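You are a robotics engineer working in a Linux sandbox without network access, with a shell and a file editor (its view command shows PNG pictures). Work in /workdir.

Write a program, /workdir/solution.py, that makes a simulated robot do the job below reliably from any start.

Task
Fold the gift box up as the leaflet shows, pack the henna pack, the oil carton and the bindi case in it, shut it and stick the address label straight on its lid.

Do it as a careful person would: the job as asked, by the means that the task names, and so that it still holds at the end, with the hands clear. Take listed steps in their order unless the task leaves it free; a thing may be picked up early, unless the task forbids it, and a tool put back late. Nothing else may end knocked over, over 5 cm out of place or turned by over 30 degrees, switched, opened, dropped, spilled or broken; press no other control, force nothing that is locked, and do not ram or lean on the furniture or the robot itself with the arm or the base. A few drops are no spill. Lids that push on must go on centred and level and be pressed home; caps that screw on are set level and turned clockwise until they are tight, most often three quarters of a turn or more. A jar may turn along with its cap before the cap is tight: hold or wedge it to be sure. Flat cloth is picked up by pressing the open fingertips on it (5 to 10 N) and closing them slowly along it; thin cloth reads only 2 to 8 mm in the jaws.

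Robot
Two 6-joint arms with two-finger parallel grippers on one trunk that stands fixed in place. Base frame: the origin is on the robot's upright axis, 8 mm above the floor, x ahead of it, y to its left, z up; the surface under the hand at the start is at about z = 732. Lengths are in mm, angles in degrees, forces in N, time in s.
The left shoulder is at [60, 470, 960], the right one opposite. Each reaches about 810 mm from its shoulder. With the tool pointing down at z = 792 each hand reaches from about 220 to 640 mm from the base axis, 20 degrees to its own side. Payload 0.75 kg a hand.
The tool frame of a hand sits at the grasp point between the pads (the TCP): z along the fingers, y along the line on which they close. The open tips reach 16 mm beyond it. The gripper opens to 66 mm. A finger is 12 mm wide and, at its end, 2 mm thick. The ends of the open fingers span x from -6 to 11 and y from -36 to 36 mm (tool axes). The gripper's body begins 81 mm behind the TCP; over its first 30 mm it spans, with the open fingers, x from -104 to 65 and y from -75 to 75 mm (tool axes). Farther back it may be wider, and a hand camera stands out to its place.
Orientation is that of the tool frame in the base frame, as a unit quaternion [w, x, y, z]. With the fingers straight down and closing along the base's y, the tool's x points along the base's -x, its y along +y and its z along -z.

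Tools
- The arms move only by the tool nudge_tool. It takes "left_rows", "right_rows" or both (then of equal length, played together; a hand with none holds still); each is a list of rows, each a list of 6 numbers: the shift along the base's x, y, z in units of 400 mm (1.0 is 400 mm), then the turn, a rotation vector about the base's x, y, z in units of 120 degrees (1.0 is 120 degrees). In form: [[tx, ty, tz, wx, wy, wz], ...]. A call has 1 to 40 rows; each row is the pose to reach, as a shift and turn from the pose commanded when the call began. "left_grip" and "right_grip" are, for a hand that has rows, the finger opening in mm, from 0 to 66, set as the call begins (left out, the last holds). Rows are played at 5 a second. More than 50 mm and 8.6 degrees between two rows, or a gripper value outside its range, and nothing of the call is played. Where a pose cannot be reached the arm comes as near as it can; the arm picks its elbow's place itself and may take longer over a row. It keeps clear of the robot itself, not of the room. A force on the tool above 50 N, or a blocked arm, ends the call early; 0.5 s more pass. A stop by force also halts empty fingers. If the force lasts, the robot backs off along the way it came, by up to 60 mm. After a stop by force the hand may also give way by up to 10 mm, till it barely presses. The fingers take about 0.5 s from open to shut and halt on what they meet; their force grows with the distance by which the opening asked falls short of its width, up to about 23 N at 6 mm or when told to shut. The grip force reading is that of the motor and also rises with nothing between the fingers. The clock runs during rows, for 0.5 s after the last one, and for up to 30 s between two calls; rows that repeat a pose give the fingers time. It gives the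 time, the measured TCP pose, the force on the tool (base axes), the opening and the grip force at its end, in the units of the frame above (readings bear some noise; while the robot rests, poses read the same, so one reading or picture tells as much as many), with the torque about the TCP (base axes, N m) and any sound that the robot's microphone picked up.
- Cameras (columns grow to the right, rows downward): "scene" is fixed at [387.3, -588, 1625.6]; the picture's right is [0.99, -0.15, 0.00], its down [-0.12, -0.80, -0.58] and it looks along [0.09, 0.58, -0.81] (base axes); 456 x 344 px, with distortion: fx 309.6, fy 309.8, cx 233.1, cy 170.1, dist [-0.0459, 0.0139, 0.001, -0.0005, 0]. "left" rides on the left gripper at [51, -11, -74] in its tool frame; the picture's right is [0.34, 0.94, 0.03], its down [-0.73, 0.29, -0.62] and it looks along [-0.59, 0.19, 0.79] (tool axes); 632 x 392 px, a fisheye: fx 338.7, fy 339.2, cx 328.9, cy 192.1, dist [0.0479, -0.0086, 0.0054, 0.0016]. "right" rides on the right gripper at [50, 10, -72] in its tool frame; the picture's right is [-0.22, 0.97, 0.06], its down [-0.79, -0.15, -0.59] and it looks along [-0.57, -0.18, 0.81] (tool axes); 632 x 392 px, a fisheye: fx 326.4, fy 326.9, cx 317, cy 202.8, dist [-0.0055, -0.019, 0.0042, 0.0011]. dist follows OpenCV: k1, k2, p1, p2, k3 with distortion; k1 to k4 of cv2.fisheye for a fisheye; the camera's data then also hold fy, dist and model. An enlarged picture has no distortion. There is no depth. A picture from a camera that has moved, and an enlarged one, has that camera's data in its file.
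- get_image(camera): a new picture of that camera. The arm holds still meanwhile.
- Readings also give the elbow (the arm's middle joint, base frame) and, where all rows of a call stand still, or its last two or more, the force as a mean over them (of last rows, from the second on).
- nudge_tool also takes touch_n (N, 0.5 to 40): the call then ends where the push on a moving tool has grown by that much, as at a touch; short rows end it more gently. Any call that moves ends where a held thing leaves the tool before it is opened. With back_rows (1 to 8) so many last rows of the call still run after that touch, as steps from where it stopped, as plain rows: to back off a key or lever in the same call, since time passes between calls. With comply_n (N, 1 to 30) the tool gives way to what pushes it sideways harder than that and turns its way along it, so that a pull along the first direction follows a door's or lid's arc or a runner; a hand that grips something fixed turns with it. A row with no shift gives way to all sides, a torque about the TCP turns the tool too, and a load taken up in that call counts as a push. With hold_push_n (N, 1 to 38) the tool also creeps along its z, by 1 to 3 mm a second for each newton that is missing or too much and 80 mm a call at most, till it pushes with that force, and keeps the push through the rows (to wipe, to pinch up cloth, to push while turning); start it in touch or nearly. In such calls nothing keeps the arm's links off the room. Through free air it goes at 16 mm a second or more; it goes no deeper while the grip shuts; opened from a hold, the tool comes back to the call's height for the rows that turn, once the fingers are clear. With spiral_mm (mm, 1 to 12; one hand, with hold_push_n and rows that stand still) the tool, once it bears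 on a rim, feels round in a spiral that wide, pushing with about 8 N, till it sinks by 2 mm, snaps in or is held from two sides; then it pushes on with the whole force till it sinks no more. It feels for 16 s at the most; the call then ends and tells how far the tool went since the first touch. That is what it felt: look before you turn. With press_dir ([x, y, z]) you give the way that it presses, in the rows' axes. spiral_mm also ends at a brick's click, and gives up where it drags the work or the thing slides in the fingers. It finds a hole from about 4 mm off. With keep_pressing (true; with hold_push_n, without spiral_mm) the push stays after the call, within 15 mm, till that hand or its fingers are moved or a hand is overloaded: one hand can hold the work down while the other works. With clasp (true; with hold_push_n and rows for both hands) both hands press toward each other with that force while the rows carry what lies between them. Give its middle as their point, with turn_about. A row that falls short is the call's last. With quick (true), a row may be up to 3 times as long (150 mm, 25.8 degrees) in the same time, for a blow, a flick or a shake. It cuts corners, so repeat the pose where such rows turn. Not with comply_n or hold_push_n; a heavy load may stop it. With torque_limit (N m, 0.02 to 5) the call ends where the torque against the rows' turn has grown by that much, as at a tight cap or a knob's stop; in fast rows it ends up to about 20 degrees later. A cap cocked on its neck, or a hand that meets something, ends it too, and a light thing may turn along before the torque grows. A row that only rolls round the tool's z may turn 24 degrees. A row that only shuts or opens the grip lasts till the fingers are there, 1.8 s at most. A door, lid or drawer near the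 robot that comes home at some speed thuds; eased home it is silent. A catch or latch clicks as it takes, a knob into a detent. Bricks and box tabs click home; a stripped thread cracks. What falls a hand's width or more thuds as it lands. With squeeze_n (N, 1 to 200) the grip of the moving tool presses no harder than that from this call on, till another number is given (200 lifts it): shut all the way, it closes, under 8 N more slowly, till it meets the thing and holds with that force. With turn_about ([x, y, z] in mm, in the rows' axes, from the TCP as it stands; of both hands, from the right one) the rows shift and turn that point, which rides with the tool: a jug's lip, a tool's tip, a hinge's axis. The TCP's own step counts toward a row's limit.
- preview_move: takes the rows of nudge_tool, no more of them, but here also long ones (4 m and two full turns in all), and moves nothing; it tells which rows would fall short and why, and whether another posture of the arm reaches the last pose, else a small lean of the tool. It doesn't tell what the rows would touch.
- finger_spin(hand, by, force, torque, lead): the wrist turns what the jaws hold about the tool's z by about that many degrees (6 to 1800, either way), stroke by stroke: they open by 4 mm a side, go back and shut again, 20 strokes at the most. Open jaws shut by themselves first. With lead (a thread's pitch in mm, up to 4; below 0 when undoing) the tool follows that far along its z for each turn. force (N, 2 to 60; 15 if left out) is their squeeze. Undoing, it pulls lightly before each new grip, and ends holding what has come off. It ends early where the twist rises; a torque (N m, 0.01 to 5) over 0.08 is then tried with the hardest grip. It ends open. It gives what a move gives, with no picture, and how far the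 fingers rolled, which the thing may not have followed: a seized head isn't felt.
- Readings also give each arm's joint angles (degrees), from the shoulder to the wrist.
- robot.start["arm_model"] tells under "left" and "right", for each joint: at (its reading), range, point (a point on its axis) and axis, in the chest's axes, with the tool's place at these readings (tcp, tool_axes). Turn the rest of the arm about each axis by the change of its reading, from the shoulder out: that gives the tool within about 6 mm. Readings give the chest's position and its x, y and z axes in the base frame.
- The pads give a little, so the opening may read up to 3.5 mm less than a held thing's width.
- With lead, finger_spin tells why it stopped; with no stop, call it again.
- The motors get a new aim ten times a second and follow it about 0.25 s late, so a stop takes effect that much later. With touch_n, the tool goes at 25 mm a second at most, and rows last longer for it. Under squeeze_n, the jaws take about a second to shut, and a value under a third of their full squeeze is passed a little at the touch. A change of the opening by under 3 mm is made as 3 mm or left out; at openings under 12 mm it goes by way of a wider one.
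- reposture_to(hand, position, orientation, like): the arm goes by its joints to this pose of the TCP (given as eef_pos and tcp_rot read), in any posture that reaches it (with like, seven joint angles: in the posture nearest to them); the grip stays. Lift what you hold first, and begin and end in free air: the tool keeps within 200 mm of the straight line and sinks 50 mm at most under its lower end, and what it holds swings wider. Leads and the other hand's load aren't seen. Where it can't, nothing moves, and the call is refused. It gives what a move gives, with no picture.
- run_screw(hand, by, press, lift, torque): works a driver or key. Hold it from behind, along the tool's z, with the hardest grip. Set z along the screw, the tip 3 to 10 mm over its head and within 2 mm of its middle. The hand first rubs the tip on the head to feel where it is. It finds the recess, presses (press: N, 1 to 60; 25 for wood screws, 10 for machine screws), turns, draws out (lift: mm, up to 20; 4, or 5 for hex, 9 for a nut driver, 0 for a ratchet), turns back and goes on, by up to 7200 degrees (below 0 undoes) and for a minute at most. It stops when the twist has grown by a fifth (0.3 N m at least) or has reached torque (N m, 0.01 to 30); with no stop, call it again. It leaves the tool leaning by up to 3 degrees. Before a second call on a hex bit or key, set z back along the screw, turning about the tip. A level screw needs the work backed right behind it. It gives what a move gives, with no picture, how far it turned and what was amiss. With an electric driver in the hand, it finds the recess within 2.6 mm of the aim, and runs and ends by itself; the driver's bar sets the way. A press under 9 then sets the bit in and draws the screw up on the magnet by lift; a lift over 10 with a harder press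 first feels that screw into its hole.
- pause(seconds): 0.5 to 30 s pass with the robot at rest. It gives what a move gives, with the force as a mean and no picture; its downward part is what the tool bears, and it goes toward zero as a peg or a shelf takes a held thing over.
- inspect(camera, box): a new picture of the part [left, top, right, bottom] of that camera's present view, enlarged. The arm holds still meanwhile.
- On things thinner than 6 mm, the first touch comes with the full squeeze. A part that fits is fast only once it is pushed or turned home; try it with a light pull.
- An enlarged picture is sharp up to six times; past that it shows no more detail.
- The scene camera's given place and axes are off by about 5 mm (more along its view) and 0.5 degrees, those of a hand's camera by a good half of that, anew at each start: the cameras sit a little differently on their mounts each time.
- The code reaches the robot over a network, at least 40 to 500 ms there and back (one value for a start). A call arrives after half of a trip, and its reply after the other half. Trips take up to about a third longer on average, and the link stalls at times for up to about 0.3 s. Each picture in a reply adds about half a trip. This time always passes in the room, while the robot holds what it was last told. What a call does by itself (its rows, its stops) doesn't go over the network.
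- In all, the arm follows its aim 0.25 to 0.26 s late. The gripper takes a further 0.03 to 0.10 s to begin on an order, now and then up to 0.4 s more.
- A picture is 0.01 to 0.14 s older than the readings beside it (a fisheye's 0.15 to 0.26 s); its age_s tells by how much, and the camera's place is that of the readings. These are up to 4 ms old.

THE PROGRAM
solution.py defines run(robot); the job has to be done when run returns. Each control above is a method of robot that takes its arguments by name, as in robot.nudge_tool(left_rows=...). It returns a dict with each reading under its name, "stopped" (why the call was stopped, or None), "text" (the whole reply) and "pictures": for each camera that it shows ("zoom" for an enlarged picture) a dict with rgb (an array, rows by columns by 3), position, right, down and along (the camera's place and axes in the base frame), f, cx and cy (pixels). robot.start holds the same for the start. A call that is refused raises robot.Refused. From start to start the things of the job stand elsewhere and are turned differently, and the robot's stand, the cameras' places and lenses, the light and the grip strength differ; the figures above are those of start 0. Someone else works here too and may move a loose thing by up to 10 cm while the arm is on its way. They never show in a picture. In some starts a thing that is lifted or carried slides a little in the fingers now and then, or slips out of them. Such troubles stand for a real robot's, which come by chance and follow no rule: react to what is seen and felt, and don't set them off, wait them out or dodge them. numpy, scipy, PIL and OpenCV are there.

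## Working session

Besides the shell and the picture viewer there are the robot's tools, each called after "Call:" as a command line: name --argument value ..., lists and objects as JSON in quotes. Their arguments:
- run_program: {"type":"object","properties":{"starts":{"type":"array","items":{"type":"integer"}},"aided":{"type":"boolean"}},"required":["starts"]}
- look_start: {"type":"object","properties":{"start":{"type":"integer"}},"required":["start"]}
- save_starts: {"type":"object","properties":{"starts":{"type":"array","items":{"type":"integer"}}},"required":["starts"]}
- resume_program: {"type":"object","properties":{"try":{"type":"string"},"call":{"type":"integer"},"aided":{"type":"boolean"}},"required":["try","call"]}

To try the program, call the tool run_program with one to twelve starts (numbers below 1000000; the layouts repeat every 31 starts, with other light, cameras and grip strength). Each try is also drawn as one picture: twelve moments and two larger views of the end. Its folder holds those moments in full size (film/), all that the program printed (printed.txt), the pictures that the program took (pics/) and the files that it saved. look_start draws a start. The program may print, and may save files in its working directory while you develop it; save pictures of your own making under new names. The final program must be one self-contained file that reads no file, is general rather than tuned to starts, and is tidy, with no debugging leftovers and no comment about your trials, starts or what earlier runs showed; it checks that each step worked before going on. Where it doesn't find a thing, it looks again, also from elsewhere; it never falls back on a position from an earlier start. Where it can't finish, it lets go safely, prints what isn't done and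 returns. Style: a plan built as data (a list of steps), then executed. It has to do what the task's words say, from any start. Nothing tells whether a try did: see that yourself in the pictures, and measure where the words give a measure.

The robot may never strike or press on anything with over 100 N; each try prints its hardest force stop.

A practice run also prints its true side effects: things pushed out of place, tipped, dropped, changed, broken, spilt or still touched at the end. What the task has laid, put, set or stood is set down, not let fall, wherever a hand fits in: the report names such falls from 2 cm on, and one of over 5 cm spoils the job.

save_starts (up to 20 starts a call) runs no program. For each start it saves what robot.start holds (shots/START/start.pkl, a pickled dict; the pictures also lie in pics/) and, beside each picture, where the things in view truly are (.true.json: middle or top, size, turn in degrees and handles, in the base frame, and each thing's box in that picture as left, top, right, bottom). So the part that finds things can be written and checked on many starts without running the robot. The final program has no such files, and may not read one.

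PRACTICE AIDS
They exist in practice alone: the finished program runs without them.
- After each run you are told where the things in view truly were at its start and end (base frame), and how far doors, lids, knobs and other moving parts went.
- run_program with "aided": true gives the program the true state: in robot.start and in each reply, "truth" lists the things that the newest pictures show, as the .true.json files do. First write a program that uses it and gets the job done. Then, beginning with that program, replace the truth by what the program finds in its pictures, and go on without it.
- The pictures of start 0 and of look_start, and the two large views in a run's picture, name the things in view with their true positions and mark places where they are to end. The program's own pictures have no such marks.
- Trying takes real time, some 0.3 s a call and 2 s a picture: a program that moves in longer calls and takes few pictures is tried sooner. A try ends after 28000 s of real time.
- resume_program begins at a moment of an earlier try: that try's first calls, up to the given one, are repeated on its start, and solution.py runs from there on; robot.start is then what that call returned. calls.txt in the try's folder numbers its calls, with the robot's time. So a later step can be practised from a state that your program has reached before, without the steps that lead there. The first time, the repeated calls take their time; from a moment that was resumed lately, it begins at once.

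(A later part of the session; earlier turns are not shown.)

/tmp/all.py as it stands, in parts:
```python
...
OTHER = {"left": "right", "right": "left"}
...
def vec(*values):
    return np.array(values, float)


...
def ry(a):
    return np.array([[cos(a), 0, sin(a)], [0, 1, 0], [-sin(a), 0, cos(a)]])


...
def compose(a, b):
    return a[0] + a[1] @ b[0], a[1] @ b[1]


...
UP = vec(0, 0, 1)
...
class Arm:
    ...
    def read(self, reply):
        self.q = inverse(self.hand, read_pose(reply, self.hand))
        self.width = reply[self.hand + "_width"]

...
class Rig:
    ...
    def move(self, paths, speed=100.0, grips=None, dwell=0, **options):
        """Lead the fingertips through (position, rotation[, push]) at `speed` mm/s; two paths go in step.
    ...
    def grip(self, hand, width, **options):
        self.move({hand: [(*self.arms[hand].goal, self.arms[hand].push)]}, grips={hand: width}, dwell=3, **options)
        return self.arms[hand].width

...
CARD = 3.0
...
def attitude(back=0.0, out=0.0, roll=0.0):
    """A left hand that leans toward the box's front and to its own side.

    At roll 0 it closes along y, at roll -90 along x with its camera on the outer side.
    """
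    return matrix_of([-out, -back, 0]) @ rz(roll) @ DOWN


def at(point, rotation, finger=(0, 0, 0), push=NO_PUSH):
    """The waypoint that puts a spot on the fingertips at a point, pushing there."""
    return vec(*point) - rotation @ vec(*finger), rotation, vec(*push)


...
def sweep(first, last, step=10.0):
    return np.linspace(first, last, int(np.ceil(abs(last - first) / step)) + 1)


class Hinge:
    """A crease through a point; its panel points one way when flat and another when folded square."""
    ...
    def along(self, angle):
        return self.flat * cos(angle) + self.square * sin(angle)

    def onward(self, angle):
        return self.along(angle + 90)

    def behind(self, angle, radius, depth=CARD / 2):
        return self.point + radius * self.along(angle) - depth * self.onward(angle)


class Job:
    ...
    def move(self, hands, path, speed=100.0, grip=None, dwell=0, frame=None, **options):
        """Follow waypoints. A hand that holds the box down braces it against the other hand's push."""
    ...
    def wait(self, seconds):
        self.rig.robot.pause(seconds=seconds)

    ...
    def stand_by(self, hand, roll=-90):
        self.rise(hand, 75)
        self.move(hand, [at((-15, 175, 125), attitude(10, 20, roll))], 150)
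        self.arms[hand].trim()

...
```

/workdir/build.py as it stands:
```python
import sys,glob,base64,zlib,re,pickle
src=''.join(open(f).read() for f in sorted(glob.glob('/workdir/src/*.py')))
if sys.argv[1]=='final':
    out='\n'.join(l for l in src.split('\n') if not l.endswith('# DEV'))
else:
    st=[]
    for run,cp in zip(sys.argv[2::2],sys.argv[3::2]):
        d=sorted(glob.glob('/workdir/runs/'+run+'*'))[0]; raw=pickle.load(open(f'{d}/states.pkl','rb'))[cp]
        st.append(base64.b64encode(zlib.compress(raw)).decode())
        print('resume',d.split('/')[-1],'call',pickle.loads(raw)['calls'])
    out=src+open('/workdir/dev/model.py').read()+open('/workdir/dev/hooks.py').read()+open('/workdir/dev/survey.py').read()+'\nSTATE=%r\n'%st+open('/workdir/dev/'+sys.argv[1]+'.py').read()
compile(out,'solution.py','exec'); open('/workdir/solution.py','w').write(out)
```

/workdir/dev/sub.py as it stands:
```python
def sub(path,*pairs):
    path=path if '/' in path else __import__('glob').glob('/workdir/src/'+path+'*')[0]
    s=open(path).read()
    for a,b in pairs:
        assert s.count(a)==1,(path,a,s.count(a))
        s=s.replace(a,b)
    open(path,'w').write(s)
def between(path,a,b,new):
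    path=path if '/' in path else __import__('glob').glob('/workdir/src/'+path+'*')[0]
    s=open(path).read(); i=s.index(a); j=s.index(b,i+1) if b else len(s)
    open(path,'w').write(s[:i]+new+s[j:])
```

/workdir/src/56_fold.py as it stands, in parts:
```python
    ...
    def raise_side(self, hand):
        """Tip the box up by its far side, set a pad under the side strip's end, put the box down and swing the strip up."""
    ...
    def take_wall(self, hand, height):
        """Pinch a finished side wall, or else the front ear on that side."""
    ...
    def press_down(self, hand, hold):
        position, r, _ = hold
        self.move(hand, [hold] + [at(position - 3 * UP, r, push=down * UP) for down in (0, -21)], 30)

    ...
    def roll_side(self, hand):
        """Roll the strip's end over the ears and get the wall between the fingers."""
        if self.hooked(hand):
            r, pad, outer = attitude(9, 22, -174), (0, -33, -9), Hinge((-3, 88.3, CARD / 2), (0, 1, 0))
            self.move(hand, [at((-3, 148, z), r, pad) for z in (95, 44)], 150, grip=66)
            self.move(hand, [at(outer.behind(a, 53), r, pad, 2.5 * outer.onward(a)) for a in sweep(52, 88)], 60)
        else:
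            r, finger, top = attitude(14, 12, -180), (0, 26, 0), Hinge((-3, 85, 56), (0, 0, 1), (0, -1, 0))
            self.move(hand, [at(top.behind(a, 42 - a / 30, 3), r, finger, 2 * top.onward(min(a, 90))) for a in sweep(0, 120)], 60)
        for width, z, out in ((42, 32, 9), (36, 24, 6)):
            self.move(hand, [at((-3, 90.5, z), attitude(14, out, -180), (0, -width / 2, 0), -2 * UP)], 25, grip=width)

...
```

```bash
cd /workdir && python3 - <<'E'
exec(open('/workdir/dev/sub.py').read())
between('56','    def raise_side','''        self.wait(4)
        self.move(hand, [at(hinge.behind(a, 116)''','''    def raise_side(self, hand):
        """Tip the box onto its back edge, set a pad under the side strip's end, put the box down and swing the strip up."""
        holder, hinge, pivot = OTHER[hand], Hinge((-25, 88.3, CARD / 2), (0, 1, 0)), vec(51.6, 0, 0)
        r, tip, pad = attitude(5, 16, -166), (2, -33, 0), (2, -33, -13)
        hold = self.take_wall(holder, 20 if holder in self.clicked else 35)
        self.move(holder, [at(*compose((pivot - ry(a) @ pivot, ry(a)), hold[:2])) for a in (5, 10, 15)], 30)
        self.move(hand, [at(hinge.behind(9, 120) + z * UP, r, pad) for z in (70, 0)], 150, grip=66)
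        self.move(hand, [at(hinge.behind(9, 110), r, pad, -2.5 * hinge.along(9))], 25, dwell=1)
        self.press_down(holder, hold)
        self.move(hand, [at(hinge.behind(a, 109), r, pad, 1.2 * hinge.onward(a) - max(0, 4 - a / 20) * hinge.along(a))
                         for a in sweep(11, 96, 8)], 80)
''')
between('56','    def take_wall','    def press_down','''    def take_wall(self, hand, height):
        """Pinch the hand's side wall if that is finished, or else the front wall."""
        if hand in self.clicked:
            self.stand_by(hand, -160)
            points, r = [(-3, 85, z) for z in (72, height)], attitude(14, 0, -180)
        else:
            hinge, angle = Hinge((-51.6, 42, CARD / 2), (-1, 0, 0)), self.angles["front"]
            points, r = [hinge.behind(angle, z, 0) for z in (72, height)], ry(angle - 90) @ attitude(0, 38, -90)
        self.move(hand, [at(points[0], r)], 120, grip=26)
        self.move(hand, [at(points[1], r)], 80)
        self.rig.grip(hand, 0)
        return at(points[1], r)

''')
E
sed -i 's/attitude(9, 22, -174)/attitude(11, 20, -172)/' src/56_fold.py; python3 dev/dryfull.py "[0,4,17,2]" | grep -v "shut_lid.*card\|fold_ears.*wing"; HOOK=1 python3 dev/dryfull.py "[17,4]" | grep  "roll_side";python3 build.py full 067_start4 s11 056_start9 s11
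```

```text
== 0 ['[375.  40.] 0', '[375.  40.] 0', '[375.  40.] 0', '[375.  40.] 0']
  raise_side L card 2 rail lid 5
  raise_side R card -13 cam lid 5
  press_down/raise_side R card -10 cam lid 0
== 4 ['[381. -90.] -8', '[ 357. -100.] 4', '[375.   0.] 0', '[375.   0.] 0']
  raise_side L card 2 rail lid 5
  raise_side R card -13 cam lid 5
  press_down/raise_side R card -10 cam lid 0
  drag_box/make_room R card 0 cam flap 10
  wedge/shut_lid R jump -26 3
== 17 ['[399. 100.] 4', '[381.  75.] 0', '[393.  40.] 4', '[393.  40.] 4']
  raise_side L card 2 rail lid 5
  raise_side R card -13 cam lid 5
  press_down/raise_side R card -10 cam lid 0
== 2 ['[369. -50.] -8', '[375. -60.] 0', '[375.   0.] 0', '[375.   0.] 0']
  raise_side L card 2 rail lid 5
  drag_box/make_room R card -4 cam right wing 2
  raise_side R card -13 cam lid 5
  press_down/raise_side R card -10 cam lid 0
  wedge/shut_lid R jump -26 3

resume 067_start4 call 221
resume 056_start9 call 212
```

Call:
resume_program --try "067_start4" --call 221 --aided true

```text
start 4: the program ran to its end; ended at 704 s after 130 calls; force stops 0; side effects: none; picture: runs/069_start4/film.png
truly, at the start (base frame, mm): gift box middle [319.0, -152.0, 733.0], turned -83.0 degrees; henna pack middle [439.0, 193.0, 747.0], turned -153.0 degrees; gift box inside top [323.0, -152.0, 734.0], turned -83.0 degrees; oil carton middle [421.0, 252.0, 751.0], turned 56.0 degrees; bindi case middle [354.0, 344.0, 746.0], turned -85.0 degrees; address label middle [396.0, -400.0, 806.0], turned -120.0 degrees; gift box back wall middle [396.0, -143.0, 733.0], turned to -0.0 degrees (shut 90.0, open 0.0); gift box right back ear middle [407.0, -250.0, 733.0], turned to 0.0 degrees (shut 90.0, open 0.0);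 gift board middle [404.0, 267.0, 735.0], turned -155.0 degrees; gift box lid middle [472.0, -134.0, 733.0], turned to -0.0 degrees (shut 90.0, open 0.0); gift box right outer wall middle [332.0, -267.0, 733.0], turned to -0.0 degrees (shut 90.0, open 0.0); gift box right lid wing middle [484.0, -230.0, 733.0], turned to 0.0 degrees (shut 90.0, open 0.0); gift box left back ear middle [382.0, -37.0, 733.0], turned to 0.0 degrees (shut 90.0, open 0.0); gift box right wall top middle [335.0, -296.0, 733.0], turned to -0.0 degrees (shut 90.0, open 0.0); gift box front wall middle [241.0, -161.0, 733.0], turned to 0.0 degrees (shut 90.0, open 0.0); gift box left lid wing middle [462.0, -39.0, 733.0], turned to 0.0 degrees (shut 90.0, open 0.0)
truly, at the end (base frame, mm): gift box middle [383.0, -85.0, 733.0], turned -100.0 degrees; henna pack middle [439.0, 193.0, 747.0], turned -153.0 degrees; gift box inside top [387.0, -86.0, 734.0], turned -100.0 degrees; oil carton middle [421.0, 252.0, 751.0], turned 56.0 degrees; bindi case middle [354.0, 344.0, 746.0], turned -85.0 degrees; address label middle [396.0, -400.0, 806.0], turned -120.0 degrees; gift box right wall top middle [363.0, -204.0, 778.0], turned to 52.8 degrees (shut 90.0, open 0.0); gift box right inner wall middle [367.0, -178.0, 785.0], turned to 65.1 degrees (shut 90.0, open 0.0); gift box right lid wing middle [432.0, -191.0, 835.0], turned to -0.7 degrees (shut 90.0, open 0.0); gift box left lid wing middle [467.0, -2.0, 835.0], turned to -8.2 degrees (shut 90.0, open 0.0); gift box left inner wall middle [413.0, 86.0, 734.0], turned to 0.5 degrees (shut 90.0, open 0.0); gift box left wall top middle [408.0, 58.0, 734.0], turned to 0.2 degrees (shut 90.0, open 0.0); gift box right outer wall middle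 [365.0, -188.0, 754.0], turned to 51.7 degrees (shut 90.0, open 0.0); gift box left front ear middle [365.0, 2.0, 761.0], turned to 96.6 degrees (shut 90.0, open 0.0); gift box right front ear middle [336.0, -163.0, 761.0], turned to 89.4 degrees (shut 90.0, open 0.0); gift box left outer wall middle [403.0, 28.0, 733.0], turned to 0.9 degrees (shut 90.0, open 0.0)
truly, parts that move: gift box back wall turns from 90 (shut) to 0 (open) degrees: -0 at the start, -0 to 92.8 on the way, 80.2 at the end; gift box right back ear turns from 90 (shut) to 0 (open) degrees: 0 at the start, 0 to 89.8 on the way, 89.3 at the end; gift box lid turns from 90 (shut) to 0 (open) degrees: -0 at the start, -0 to 4.2 on the way, 3.6 at the end; gift box right outer wall turns from 90 (shut) to 0 (open) degrees: -0 at the start, -0 to 91.2 on the way, 51.7 at the end; gift box right lid wing turns from 90 (shut) to 0 (open) degrees: 0 at the start, -0.8 to 0 on the way, -0.7 at the end; gift box left back ear turns from 90 (shut) to 0 (open) degrees: 0 at the start, 0 to 97.1 on the way, 90.6 at the end; gift box right wall top turns from 90 (shut) to 0 (open) degrees: -0 at the start, -0 to 98.3 on the way, 52.8 at the end; gift box front wall turns from 90 (shut) to 0 (open) degrees: 0 at the start, 0 to 92.8 on the way, 82 at the end
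FAILED 12 its check failed
```

```bash
cd /workdir && ./S 069 "^(####|CHECK|FAILED|<.*Failed|.*Error|  seen|  found|  packed|  label|  in hand|  lid)" 170
```

```text
== 069_start4 s12 call 243 t 508 cpu 2
#### 11 raise the right side wall
  seen [381. -92.] -8.1 err [-1.5 -1. ] 0.1 Lw 0/-8 Ro 50/50
#### 12 roll in the right side wall
  seen [382. -93.] -8.5 err [-1.6 -0.4] -0.2 Lw 0/-8 Rfe 97/89 Rbe 93/88 Ro 50/50 Rt 62/53 Ri 56/64
CHECK FAILED roll in the right side wall
  seen [384. -91.] -9.2 err [-1.4 -0.3] 0.0 Lw 0/-8 Rfe 97/89 Ro 52/52 Rt 54/53 Ri 65/65
CHECK FAILED roll in the right side wall
  seen [387. -92.] -10.3 err [-1.2 -1.4] 0.1 Lw 0/-8 Rfe 97/89 Ro 51/52 Rt 61/53 Ri 58/65
CHECK FAILED roll in the right side wall
FAILED 12 Traceback (most recent call last):
<run_path>.Failed: its check failed
13:50
```

```bash
cd /workdir && ./V 069 11 12 | head -72
```

```text
#### 11 raise the right side wall
#222 L [-62 42 73] e[0.7 0.3 -0.8] F[-5 3 2] w26 | box[373,-87,733] y-8 t0 F=81 B=80 lid=4 Lfe=97 Lbe=91 Lw=-8 Rfe=95 Rbe=150 
#223 L [-57 42 36] e[0.5 -0.5 0.7] F[-4 2 3] w26 |  
#224 L [-57 42 36] e[1.6 -1.5 1.2] F[-4 4 2] w2 | box[374,-88,733] B=79 Lbe=90 
#225 L [-44 42 63] e[-0.1 -0.1 0.9] F[-5 5 2] w2 | box[375,-86,746] t15 F=82 B=77 
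#226 R [-18 -172 16] e[-1.7 1 -0.5] F[1 0 2] w66 | box[374,-86,746] y-7 Rbe=89 
#227 R [-18 -162 14] e[-0.2 2.2 1.1] F[-3 -3 2] w66 | box[375,-85,746] 
#228 L [-57 42 33] e[3.1 0.8 3.9] F[-0 2 27] w2 | box[376,-86,733] y-8 t0 F=81 Ro=6 Rt=4 Ri=3 
#229 L [-57 42 33] e[3 0.4 3.8] F[1 -1 22] w2 R [-18 -44 107] e[-1.1 -0 -1 ] F[-4 -6 1] w66 | F=80 Ro=91 Rt=9 Ri=8 
#231 L [-57 42 33] e[2.1 0.5 3.4] F[-1 2 27] w2 R [-16 -139 134] e[0.4 0.8 -0.7] F[3 4 -2] w66 | F=79 Rt=1 Ri=1 
#232 L [-54 43 37] e[1.5 -0.5 0.4] F[2 -3 -0] w2 | box[377,-86,733] y-7 F=80 
#233 L [-54 43 37] e[1.6 -0.1 -0.3] F[1 -1 -2] w26 | y-8 
#234 L [-54 43 75] e[1 -0.5 -0.4] F[2 -3 -4] w26 | Ro=50 
  seen [381. -92.] -8.1 err [-1.5 -1. ] 0.1 Lw 0/-8 Ro 50/50
== checkpoint s12 call 243 t 508 cpu 2 box[377, -86, 733] y-8 t0 F=80? B=77? lid=4? Lfe=97 Lbe=90? Lw=-8 Rfe=95 Rbe=89? Ro=50 Rt=1 Ri=1
#### 12 roll in the right side wall
#244 L [-0 58 69] e[-0.9 -0 0.6] F[-4 3 3] w40 |  
#245 L [2 56 67] e[0.3 0.2 0.3] F[-5 3 2] w62 |  
#246 L [2 55 55] e[-0.2 -0.7 3.4] F[-1 2 24] w61 | box[378,-86,733] F=81 B=79 Lbe=91 
#247 R [-3 -195 61] e[-0.7 -0.2 -0.8] F[1 0 2] w0 |  
#248 R [-3 -125 97] e[0.3 -0.4 -0.8] F[-3 -4 1] w0 | Ro=71 Rt=2 Ri=2 
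#249 R [-2 -122 94] e[0 -0.6 -0.3] F[-2 -5 2] w52 | Ro=84 Rt=4 Ri=3 
#250 L [2 54 53] e[0 -1 3.4] F[-6 6 23] w50 | F=88 B=85 Lfe=100 Lbe=94 
#251 L [2 54 53] e[-0 -1 2.1] F[-5 4 23] w40 | F=92 B=91 Ro=85 
#252 R [-2 -76 34] e[0.3 0.1 -1.4] F[1 2 3] w52 | Ro=89 Rt=75 Ri=49 
#253 R [-3 -70 35] e[0.5 -0.9 -0.8] F[-2 -5 3] w42 | Ro=85 Rt=81 Ri=44 
#254 R [-3 -73 26] e[-0.2 1.3 -0 ] F[-2 -3 2] w36 | Rbe=90 Ro=90 Rt=91 Ri=45 
#255 R [-3 -73 11] e[-0.6 1.1 0.4] F[-2 -3 4] w36 | Rt=98 Ri=51 
#256 R [-3 -76 10] e[-0.3 1.1 0.6] F[-3 -4 2] w29 | box[378,-86,732] Lfe=101 Lbe=95 Lo=1 Rfe=94 Ri=60 
#257 R [-3 -85 12] e[-0.1 0.7 -0.4] F[3 6 -3] w9 | box[378,-86,733] B=92 Rfe=90 Rt=68 Ri=112 
#258 R [-3 -85 12] e[0.2 0.3 -3.2] F[5 7 25] w9 | Rt=70 Ri=110 
#259 R [-3 -85 12] e[0.2 0.2 -3.2] F[4 7 24] w9 |  
#260 R [-3 -85 12] e[0.2 0.2 -3.3] F[5 6 24] w9 | Rt=71 
#261 R [-3 -85 12] e[0.2 0.2 -3.3] F[5 8 25] w9 | Ri=109 
#262 R [-3 -85 12] e[0.1 0.2 -3.3] F[5 7 25] w9 |  
#263 R [-3 -85 8] e[-0.4 0.4 0.5] F[-2 -2 -1] w9 | box[378,-87,733] Ri=110 
#264 R [-3 -85 8] e[1 1.2 1.6] F[-2 -1 -1] w30 | Lo=1 Rbe=89 Ro=89 Rt=69 Ri=98 
#265 R [-3 -85 66] e[0.4 -0.5 -0.5] F[-0 -0 -3] w30 | Rfe=89 Ro=52 Rt=53 Ri=64 
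#266 R [-0 -83 66] e[0.1 -0.5 -0.2] F[3 4 -2] w0 |  
#267 R [-0 -83 57] e[-1.2 -4.7 -2.1] F[-2 -2 13] w0 | Ro=50 Rt=55 Ri=66 
#268 R [-0 -83 57] e[-1 -4.8 -2.2] F[1 -1 18] w0 |  
#269 R [-0 -83 57] e[-0.7 -5.1 -2.3] F[0 -0 24] w0 | Rbe=88 
#270 R [-0 -83 75] e[0.1 -0.6 -1.2] F[-1 -1 -3] w0 | Rt=53 Ri=64 
  seen [382. -93.] -8.5 err [-1.6 -0.4] -0.2 Lw 0/-8 Rfe 97/89 Rbe 93/88 Ro 50/50 Rt 62/53 Ri 56/64
CHECK FAILED roll in the right side wall
#281 L [-0 58 69] e[-0.6 -0.6 0.3] F[-5 3 2] w40 | F=82 B=80 lid=3 Lfe=97 Lbe=90 
#282 L [2 56 67] e[-0.1 -0.1 -1.1] F[-5 2 2] w62 |  
#283 L [2 55 55] e[-1.3 0.7 2.9] F[-1 2 22] w61 | B=82 Lbe=91 
#284 L [2 54 53] e[1.2 -0 3.5] F[-7 6 23] w51 | box[379,-89,733] F=89 B=86 lid=4 
#285 L [2 54 53] e[0.6 0.3 1.6] F[-3 3 22] w41 | box[379,-89,732] F=93 B=93 Lfe=96 Lbe=90 Lo=1 
#286 R [2 -114 48] e[-1.3 -0.1 -1.7] F[1 1 3] w66 | Rt=54 Ri=65 
#287 R [2 -58 58] e[1.3 -5.2 -1.5] F[-5 -10 4] w66 | box[380,-89,733] Rbe=89 Ro=86 Rt=48 Ri=64 
#288 R [-3 -70 35] e[-0.9 0 -1.1] F[-2 -4 3] w42 | box[382,-84,733] y-9 Lfe=102 Lbe=97 Rfe=92 Rbe=90 Ro=90 Rt=59 Ri=70 
#289 R [-3 -73 26] e[-1.1 0.8 -0.2] F[-2 -3 3] w36 | Rt=64 Ri=81 
#290 R [-3 -73 11] e[-1.3 0.3 -0.6] F[-2 -4 2] w36 | F=92 Rt=68 Ri=88 
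#291 R [-3 -76 10] e[-1.6 3.1 0.9] F[-2 -3 1] w30 | Rt=69 Ri=91 
#292 R [-3 -85 12] e[-1.4 4 0.9] F[4 7 0] w9 | box[382,-85,733] B=92 Lfe=101 Rfe=90 Rt=68 Ri=112 
#293 R [-3 -85 13] e[-1.4 3.2 -2.5] F[5 9 25] w9 | box[381,-85,733] Lbe=96 Rt=70 Ri=110 
#294 R [-3 -85 13] e[-1.4 3.1 -2.6] F[5 9 24] w9 |  
#295 R [-3 -85 13] e[-1.4 3.1 -2.6] F[5 10 25] w9 |  
#296 R [-3 -85 13] e[-1.4 3.1 -2.7] F[5 10 23] w9 | Rt=71 
#297 R [-3 -85 13] e[-1.5 3.1 -2.7] F[5 10 25] w9 | Ri=109 
#298 R [-4 -82 10] e[-1.2 0.3 0.1] F[-0 -2 -0] w9 | Rt=70 Ri=110 
#299 R [-4 -82 10] e[-1.1 0.8 -0 ] F[-1 -0 -2] w30 | Rbe=89 Ro=89 Rt=69 Ri=98 
#300 R [-3 -85 66] e[-0.1 -1 -0.2] F[-1 -1 -3] w30 | Rfe=89 Ro=88 Ri=87 
#301 R [-0 -83 66] e[-0.4 -0.6 -0.8] F[2 5 -2] w0 | Ri=86 
#302 R [-0 -83 57] e[-0.9 -3.1 -1 ] F[-2 -1 13] w0 | Rt=72 Ri=81 
#303 R [-0 -83 57] e[-0.7 -2.8 -1.2] F[0 -0 21] w0 | Ro=89 Rt=75 Ri=76 
#304 R [-0 -83 57] e[-0.6 -2.9 -1.2] F[0 -0 25] w0 |  
#305 R [-0 -83 75] e[0.6 -1.5 0.5] F[-1 -0 -3] w0 | Ro=88 Rt=74 
  seen [384. -91.] -9.2 err [-1.4 -0.3] 0.0 Lw 0/-8 Rfe 97/89 Ro 52/52 Rt 54/53 Ri 65/65
CHECK FAILED roll in the right side wall
```

```bash
cd /workdir && python3 - <<'E'
import pickle
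for r,cs in (('069_start4',range(255,266)),('067_start4',range(295,304)),('049_start1',range(234,243)),('060_start9',range(247,257)),('059_start9',range(247,255))):
    print(r)
    for x in pickle.load(open(f'runs/{r}/rec.pkl','rb')):
        if x['call'] in cs:
            h='left' if r.startswith('049') else 'right'; o=x['o']
            T={t['name']:t for t in o.get('truth') or []}
            print(' ',x['call'],o[h+'_width'],o[h+'_gripper_force'],o[h+'_contact_force'],[T.get(f'gift box {h} {n}',{}).get('now') for n in ('outer wall','wall top','inner wall','front ear','back ear')],[T.get(f'gift box {n} wall',{}).get('now') for n in ('front','back')])
E
./V 069 12 | tail -32 | head -28; grep -n "def pinch_side\|def lock_side" -A24 runs/049_start1/solution.py | head -50
```

```text
069_start4
  255 36.1 0.6 [-2.8, -2.7, 3.8] [89.9, 98.2, 51.0, 94.7, 89.5] [91.5, None]
  256 28.6 1.5 [-3.7, -3.6, 2.3] [90.0, 98.3, 59.7, 94.0, 89.6] [91.5, None]
  257 9.0 19.8 [3.7, 5.1, -3.3] [90.1, 68.3, 111.7, 89.6, 89.6] [None, 91.6]
  258 8.8 19.2 [5.5, 6.7, 24.7] [90.0, 70.2, 109.9, 89.5, 89.5] [None, 91.6]
  259 8.8 19.7 [5.4, 6.7, 23.9] [90.0, 70.5, 109.6, 89.5, 89.5] [None, 91.6]
  260 8.8 19.4 [5.5, 5.7, 23.8] [90.0, 70.7, 109.5, 89.5, 89.5] [None, 91.6]
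  261 8.8 19.6 [6.2, 7.2, 24.7] [90.0, 70.7, 109.4, 89.5, 89.5] [None, 91.6]
  262 8.8 19.0 [5.9, 6.3, 24.8] [89.9, 70.8, 109.4, 89.5, 89.5] [None, 91.6]
  263 8.8 18.5 [-2.7, -1.8, -0.6] [90.0, 70.6, 109.5, 89.5, 89.5] [None, 91.6]
  264 29.8 0.2 [-2.4, -0.7, -1.3] [88.9, 69.4, 97.8, 89.5, 89.4] [None, 91.6]
  265 29.8 0.0 [-0.1, -0.2, -2.8] [51.6, 53.0, 64.2, 89.2, 89.0] [None, None]
067_start4
  295 35.7 0.2 [-2.0, -3.0, 3.2] [87.8, 84.6, 65.9, 89.4, 89.4] [91.5, None]
  296 30.2 1.4 [-2.1, -3.4, 1.0] [89.1, 85.5, 73.0, 89.4, 89.4] [91.5, None]
  297 9.4 17.5 [1.0, 2.9, -1.9] [90.1, 68.3, 111.7, 89.6, 89.6] [None, 91.6]
  298 9.4 17.0 [2.8, 4.3, 23.5] [90.1, 68.8, 111.2, 89.6, 89.6] [None, 91.6]
  299 18.1 16.1 [0.0, -4.5, 23.3] [90.4, 66.4, 113.5, 89.8, 89.8] [None, 91.6]
  300 11.8 4.2 [-1.3, -1.4, 2.6] [90.2, 67.0, 112.9, 89.7, 89.7] [None, 91.6]
  301 10.1 5.2 [7.0, 9.2, 8.1] [90.2, 66.9, 113.0, 89.6, 89.6] [None, 91.6]
  302 9.9 4.8 [-2.7, -2.4, -0.5] [90.2, 66.9, 113.0, 89.6, 89.6] [None, 91.6]
  303 29.8 0.0 [0.4, 0.4, -1.6] [89.0, 66.2, 101.5, 89.6, 89.4] [None, 91.6]
049_start1
  234 34.4 1.0 [-2.1, 5.2, 3.9] [89.9, 98.9, 50.8, 92.0, 89.5] [88.8, 88.6]
  235 28.3 1.9 [-2.7, 6.0, 2.8] [89.8, 98.6, 59.1, 91.8, 89.5] [88.8, 88.6]
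  236 18.7 7.4 [3.4, -5.2, -1.5] [88.9, 78.0, 90.8, 89.4, 89.4] [88.8, 88.6]
  237 25.8 0.8 [-3.6, 6.3, 1.8] [89.2, 72.9, 99.7, 89.4, 89.4] [88.8, 88.6]
  238 9.4 15.6 [4.0, -6.4, -3.0] [90.4, 70.5, 109.6, 89.8, 89.8] [88.8, 88.6]
  239 8.6 12.9 [3.8, -6.6, -2.8] [90.0, 69.6, 110.5, 89.5, 89.5] [88.8, 88.6]
  240 8.8 13.2 [1.3, -2.1, 27.4] [90.0, 85.9, 94.7, 89.5, 89.5] [89.0, 88.9]
  241 8.6 12.8 [-1.3, 0.3, -0.7] [90.0, 86.8, 93.7, 89.5, 89.5] [89.1, 88.9]
  242 29.6 0.0 [-2.0, 0.2, -1.8] [89.5, 86.1, 93.1, 89.5, 89.4] [89.1, 89.0]
060_start9
  248 9.4 12.6 [2.1, 2.9, 25.6] [90.0, 69.1, 111.0, None, 89.5] [91.6, 91.6]
  249 12.9 13.7 [-2.6, -6.3, 24.5] [90.1, 69.9, 110.2, None, 89.6] [91.6, 91.6]
  250 15.7 14.3 [1.3, -1.1, 23.4] [90.5, 76.9, 103.4, None, 90.0] [91.5, 91.5]
  251 9.4 11.9 [6.8, 9.8, 13.5] [90.4, 77.4, 103.0, None, 89.8] [91.5, 91.5]
  252 9.4 12.0 [7.2, 7.7, 10.1] [90.4, 78.1, 102.3, None, 89.8] [91.5, 91.5]
  253 9.8 8.8 [-0.4, -0.1, 19.1] [90.4, 79.2, 101.2, None, 89.8] [91.5, 91.5]
  254 10.1 6.0 [4.3, 5.7, 17.4] [90.4, 79.7, 100.7, None, 89.8] [91.5, 91.5]
  255 10.1 5.7 [2.3, 5.5, -0.8] [90.4, 79.8, 100.6, None, 89.8] [91.5, 91.5]
  256 30.1 0.1 [3.8, 5.1, -2.7] [90.3, 79.8, 99.3, None, 89.8] [91.4, 91.5]
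059_start9
  248 9.4 12.7 [4.0, 6.2, 30.8] [90.0, 69.6, 110.5, 89.5, 89.5] [None, 91.6]
  249 9.4 12.9 [4.3, 7.2, 29.8] [90.0, 70.1, 110.0, 89.5, 89.5] [None, 91.6]
  250 9.4 13.3 [4.5, 5.6, 29.0] [90.0, 70.3, 109.8, 89.5, 89.5] [None, 91.6]
  251 9.4 12.6 [4.1, 6.9, 28.2] [90.0, 70.4, 109.7, 89.5, 89.5] [None, 91.6]
  252 9.4 12.5 [0.8, 2.0, 0.5] [90.0, 70.2, 109.9, 89.5, 89.5] [None, 91.6]
  253 30.4 0.1 [0.9, 3.0, -2.5] [88.9, 65.7, 99.3, 89.5, 89.4] [None, 91.7]
  254 30.4 0.1 [0.2, -1.0, -2.1] [83.2, 54.9, 72.9, 89.4, 89.2] [None, None]
CHECK FAILED roll in the right side wall
#316 L [-0 58 69] e[-1.5 1.3 -0 ] F[-5 3 3] w40 | F=82 B=80 Lfe=97 Lbe=90 Ro=52 Rt=53 Ri=65 
#317 L [2 56 67] e[0.8 0.6 -0 ] F[-4 3 3] w62 |  
#318 L [2 55 55] e[0.5 1 3.1] F[3 1 22] w61 | box[382,-86,733] B=82 Lbe=91 
#319 L [2 54 53] e[1.9 1.1 3.5] F[-5 6 24] w51 | box[382,-87,733] F=89 B=87 
#320 L [2 54 53] e[1.9 0.6 1.9] F[-5 5 22] w41 | box[382,-87,732] F=93 B=93 Lfe=96 Lbe=90 Lo=2 Lw=-9 
#321 R [2 -114 48] e[-0.7 0.3 0.8] F[1 0 2] w66 |  
#322 R [2 -58 58] e[0.8 -5 -1.5] F[-4 -11 4] w66 | box[382,-87,733] Lw=-8 Ro=86 Rt=48 Ri=66 
#323 R [-3 -70 35] e[0 -1.4 -0.1] F[-2 -4 2] w42 | box[384,-83,733] y-10 Lfe=98 Lbe=95 Rfe=91 Rbe=90 Ro=90 Rt=58 Ri=69 
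#324 R [-3 -73 26] e[-0.6 -0.2 0.6] F[-2 -4 3] w36 | Rbe=89 Ro=89 Rt=63 Ri=81 
#325 R [-3 -73 11] e[-1 -0.3 0.5] F[-2 -4 2] w36 | F=92 Ro=88 Rt=68 Ri=88 
#326 R [-3 -76 10] e[-1.3 2.1 1.8] F[-2 -4 1] w30 | Rfe=90 Rt=69 Ri=91 
#327 R [-3 -85 12] e[-1.9 2.5 -0.1] F[2 5 0] w9 | box[384,-84,733] B=92 Lfe=97 Rbe=90 Ro=90 Rt=68 Ri=112 
#328 R [-3 -85 12] e[-1.5 2.1 -2.9] F[5 9 26] w9 | Rt=70 Ri=110 
#329 R [-3 -85 12] e[-1.5 2 -3 ] F[5 10 25] w9 |  
#330 R [-3 -85 12] e[-1.6 2 -3 ] F[5 10 26] w9 | Rt=71 
#331 R [-3 -85 12] e[-1.6 2 -3 ] F[5 10 25] w9 | Ri=109 
#332 R [-3 -85 12] e[-1.6 2 -3 ] F[4 10 25] w9 |  
#333 R [-5 -83 9] e[-0.7 0.4 -0.3] F[0 -2 0] w9 | Rt=70 Ri=110 
#334 R [-5 -83 9] e[-0.5 1.1 -0.1] F[-0 -1 -2] w30 | Rbe=89 Ro=89 Ri=98 
#335 R [-3 -85 66] e[0.5 -1.1 -0.4] F[-0 -1 -2] w30 | box[384,-85,733] Rfe=89 Ro=87 Rt=68 Ri=82 
#336 R [-0 -83 66] e[-0 -0.4 -1 ] F[3 5 -2] w0 | Rt=67 
#337 R [-0 -83 57] e[-1 -2.1 -0.5] F[-1 -1 14] w0 | Rt=80 Ri=68 
#338 R [-0 -83 57] e[-0.9 -2.2 -0.7] F[1 1 20] w0 | box[384,-84,733] 
#339 R [-0 -83 57] e[-0.7 -2.3 -0.7] F[2 1 27] w0 |  
#340 R [-0 -83 75] e[-0.9 0.5 -0.9] F[-1 -1 -3] w0 | box[384,-85,733] Rt=72 Ri=71 
  seen [387. -92.] -10.3 err [-1.2 -1.4] 0.1 Lw 0/-8 Rfe 97/89 Ro 51/52 Rt 61/53 Ri 58/65
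CHECK FAILED roll in the right side wall
851:    def pinch_side(self, hand):
852-        """Pinch the wall at its foot and slide down it. Leaning inward, the closing finger lifts the tab over the floor."""
853-        self.move(hand, [at((-3, 90.5, 11), attitude(14, 0, -180), (0, -18, 0), -2 * UP)], 25)
854-        for lean, width in ((-4, 30), (-7, 26), (-9, 26)):
855-            r = attitude(14, lean, -180)
856-            self.move(hand, [at((-3, 91, 11.5), r, (0, -width / 2, 0))], 25, grip=width, dwell=1)
857-            self.move(hand, [at((-3, 85, 11.5), r)], 25, grip=0, dwell=5, squeeze_n=14)
858-            if self.arms[hand].width < 10.5:
859-                break
860-        r = attitude(14, 0, -180)
861-        self.move(hand, [at((-3, 85, 11), r)], 25)
862-        heard = self.move(hand, [at((-3, 85, 6), r, push=-32 * UP)], 25, dwell=8)
863-        self.rig.move({hand: [(*self.arms[hand].tip, -4 * UP)]})
864-        self.rig.grip(hand, 30, squeeze_n=200)
865-        self.move(hand, [at((-3, 85, 66), r)], 80)
866-        return "click" in heard
867-
868-    def click_side(self, hand):
869-        """Press the top of a rolled wall till its tab clicks home."""
870-        r, heard = attitude(20, 8, -150), ""
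871-        self.move(hand, [at((0, 83, 66), r)], 100, grip=0, dwell=1)
872-        for force in (8, 16, 26):
873-            heard = self.move(hand, [at((0, 83, 57), r, push=-force * UP)], 40, dwell=1)
874-            if "click" in heard:
875-                break
```

```bash
cd /workdir && ls && wc -l src/*
```

```text
L
S
V
build.py
dev
mont.py
pics
runs
shots
show.py
solution.py
src
start0
  165 src/10_geometry.py
  185 src/20_motion.py
  190 src/30_vision.py
   40 src/35_model.py
  103 src/37_track.py
   92 src/38_things.py
   90 src/40_calibrate.py
   16 src/45_needs.py
  134 src/50_job.py
   93 src/52_look.py
   67 src/54_place.py
  259 src/56_fold.py
  178 src/60_pack.py
   70 src/65_label.py
   83 src/70_plan.py
 1765 total
```

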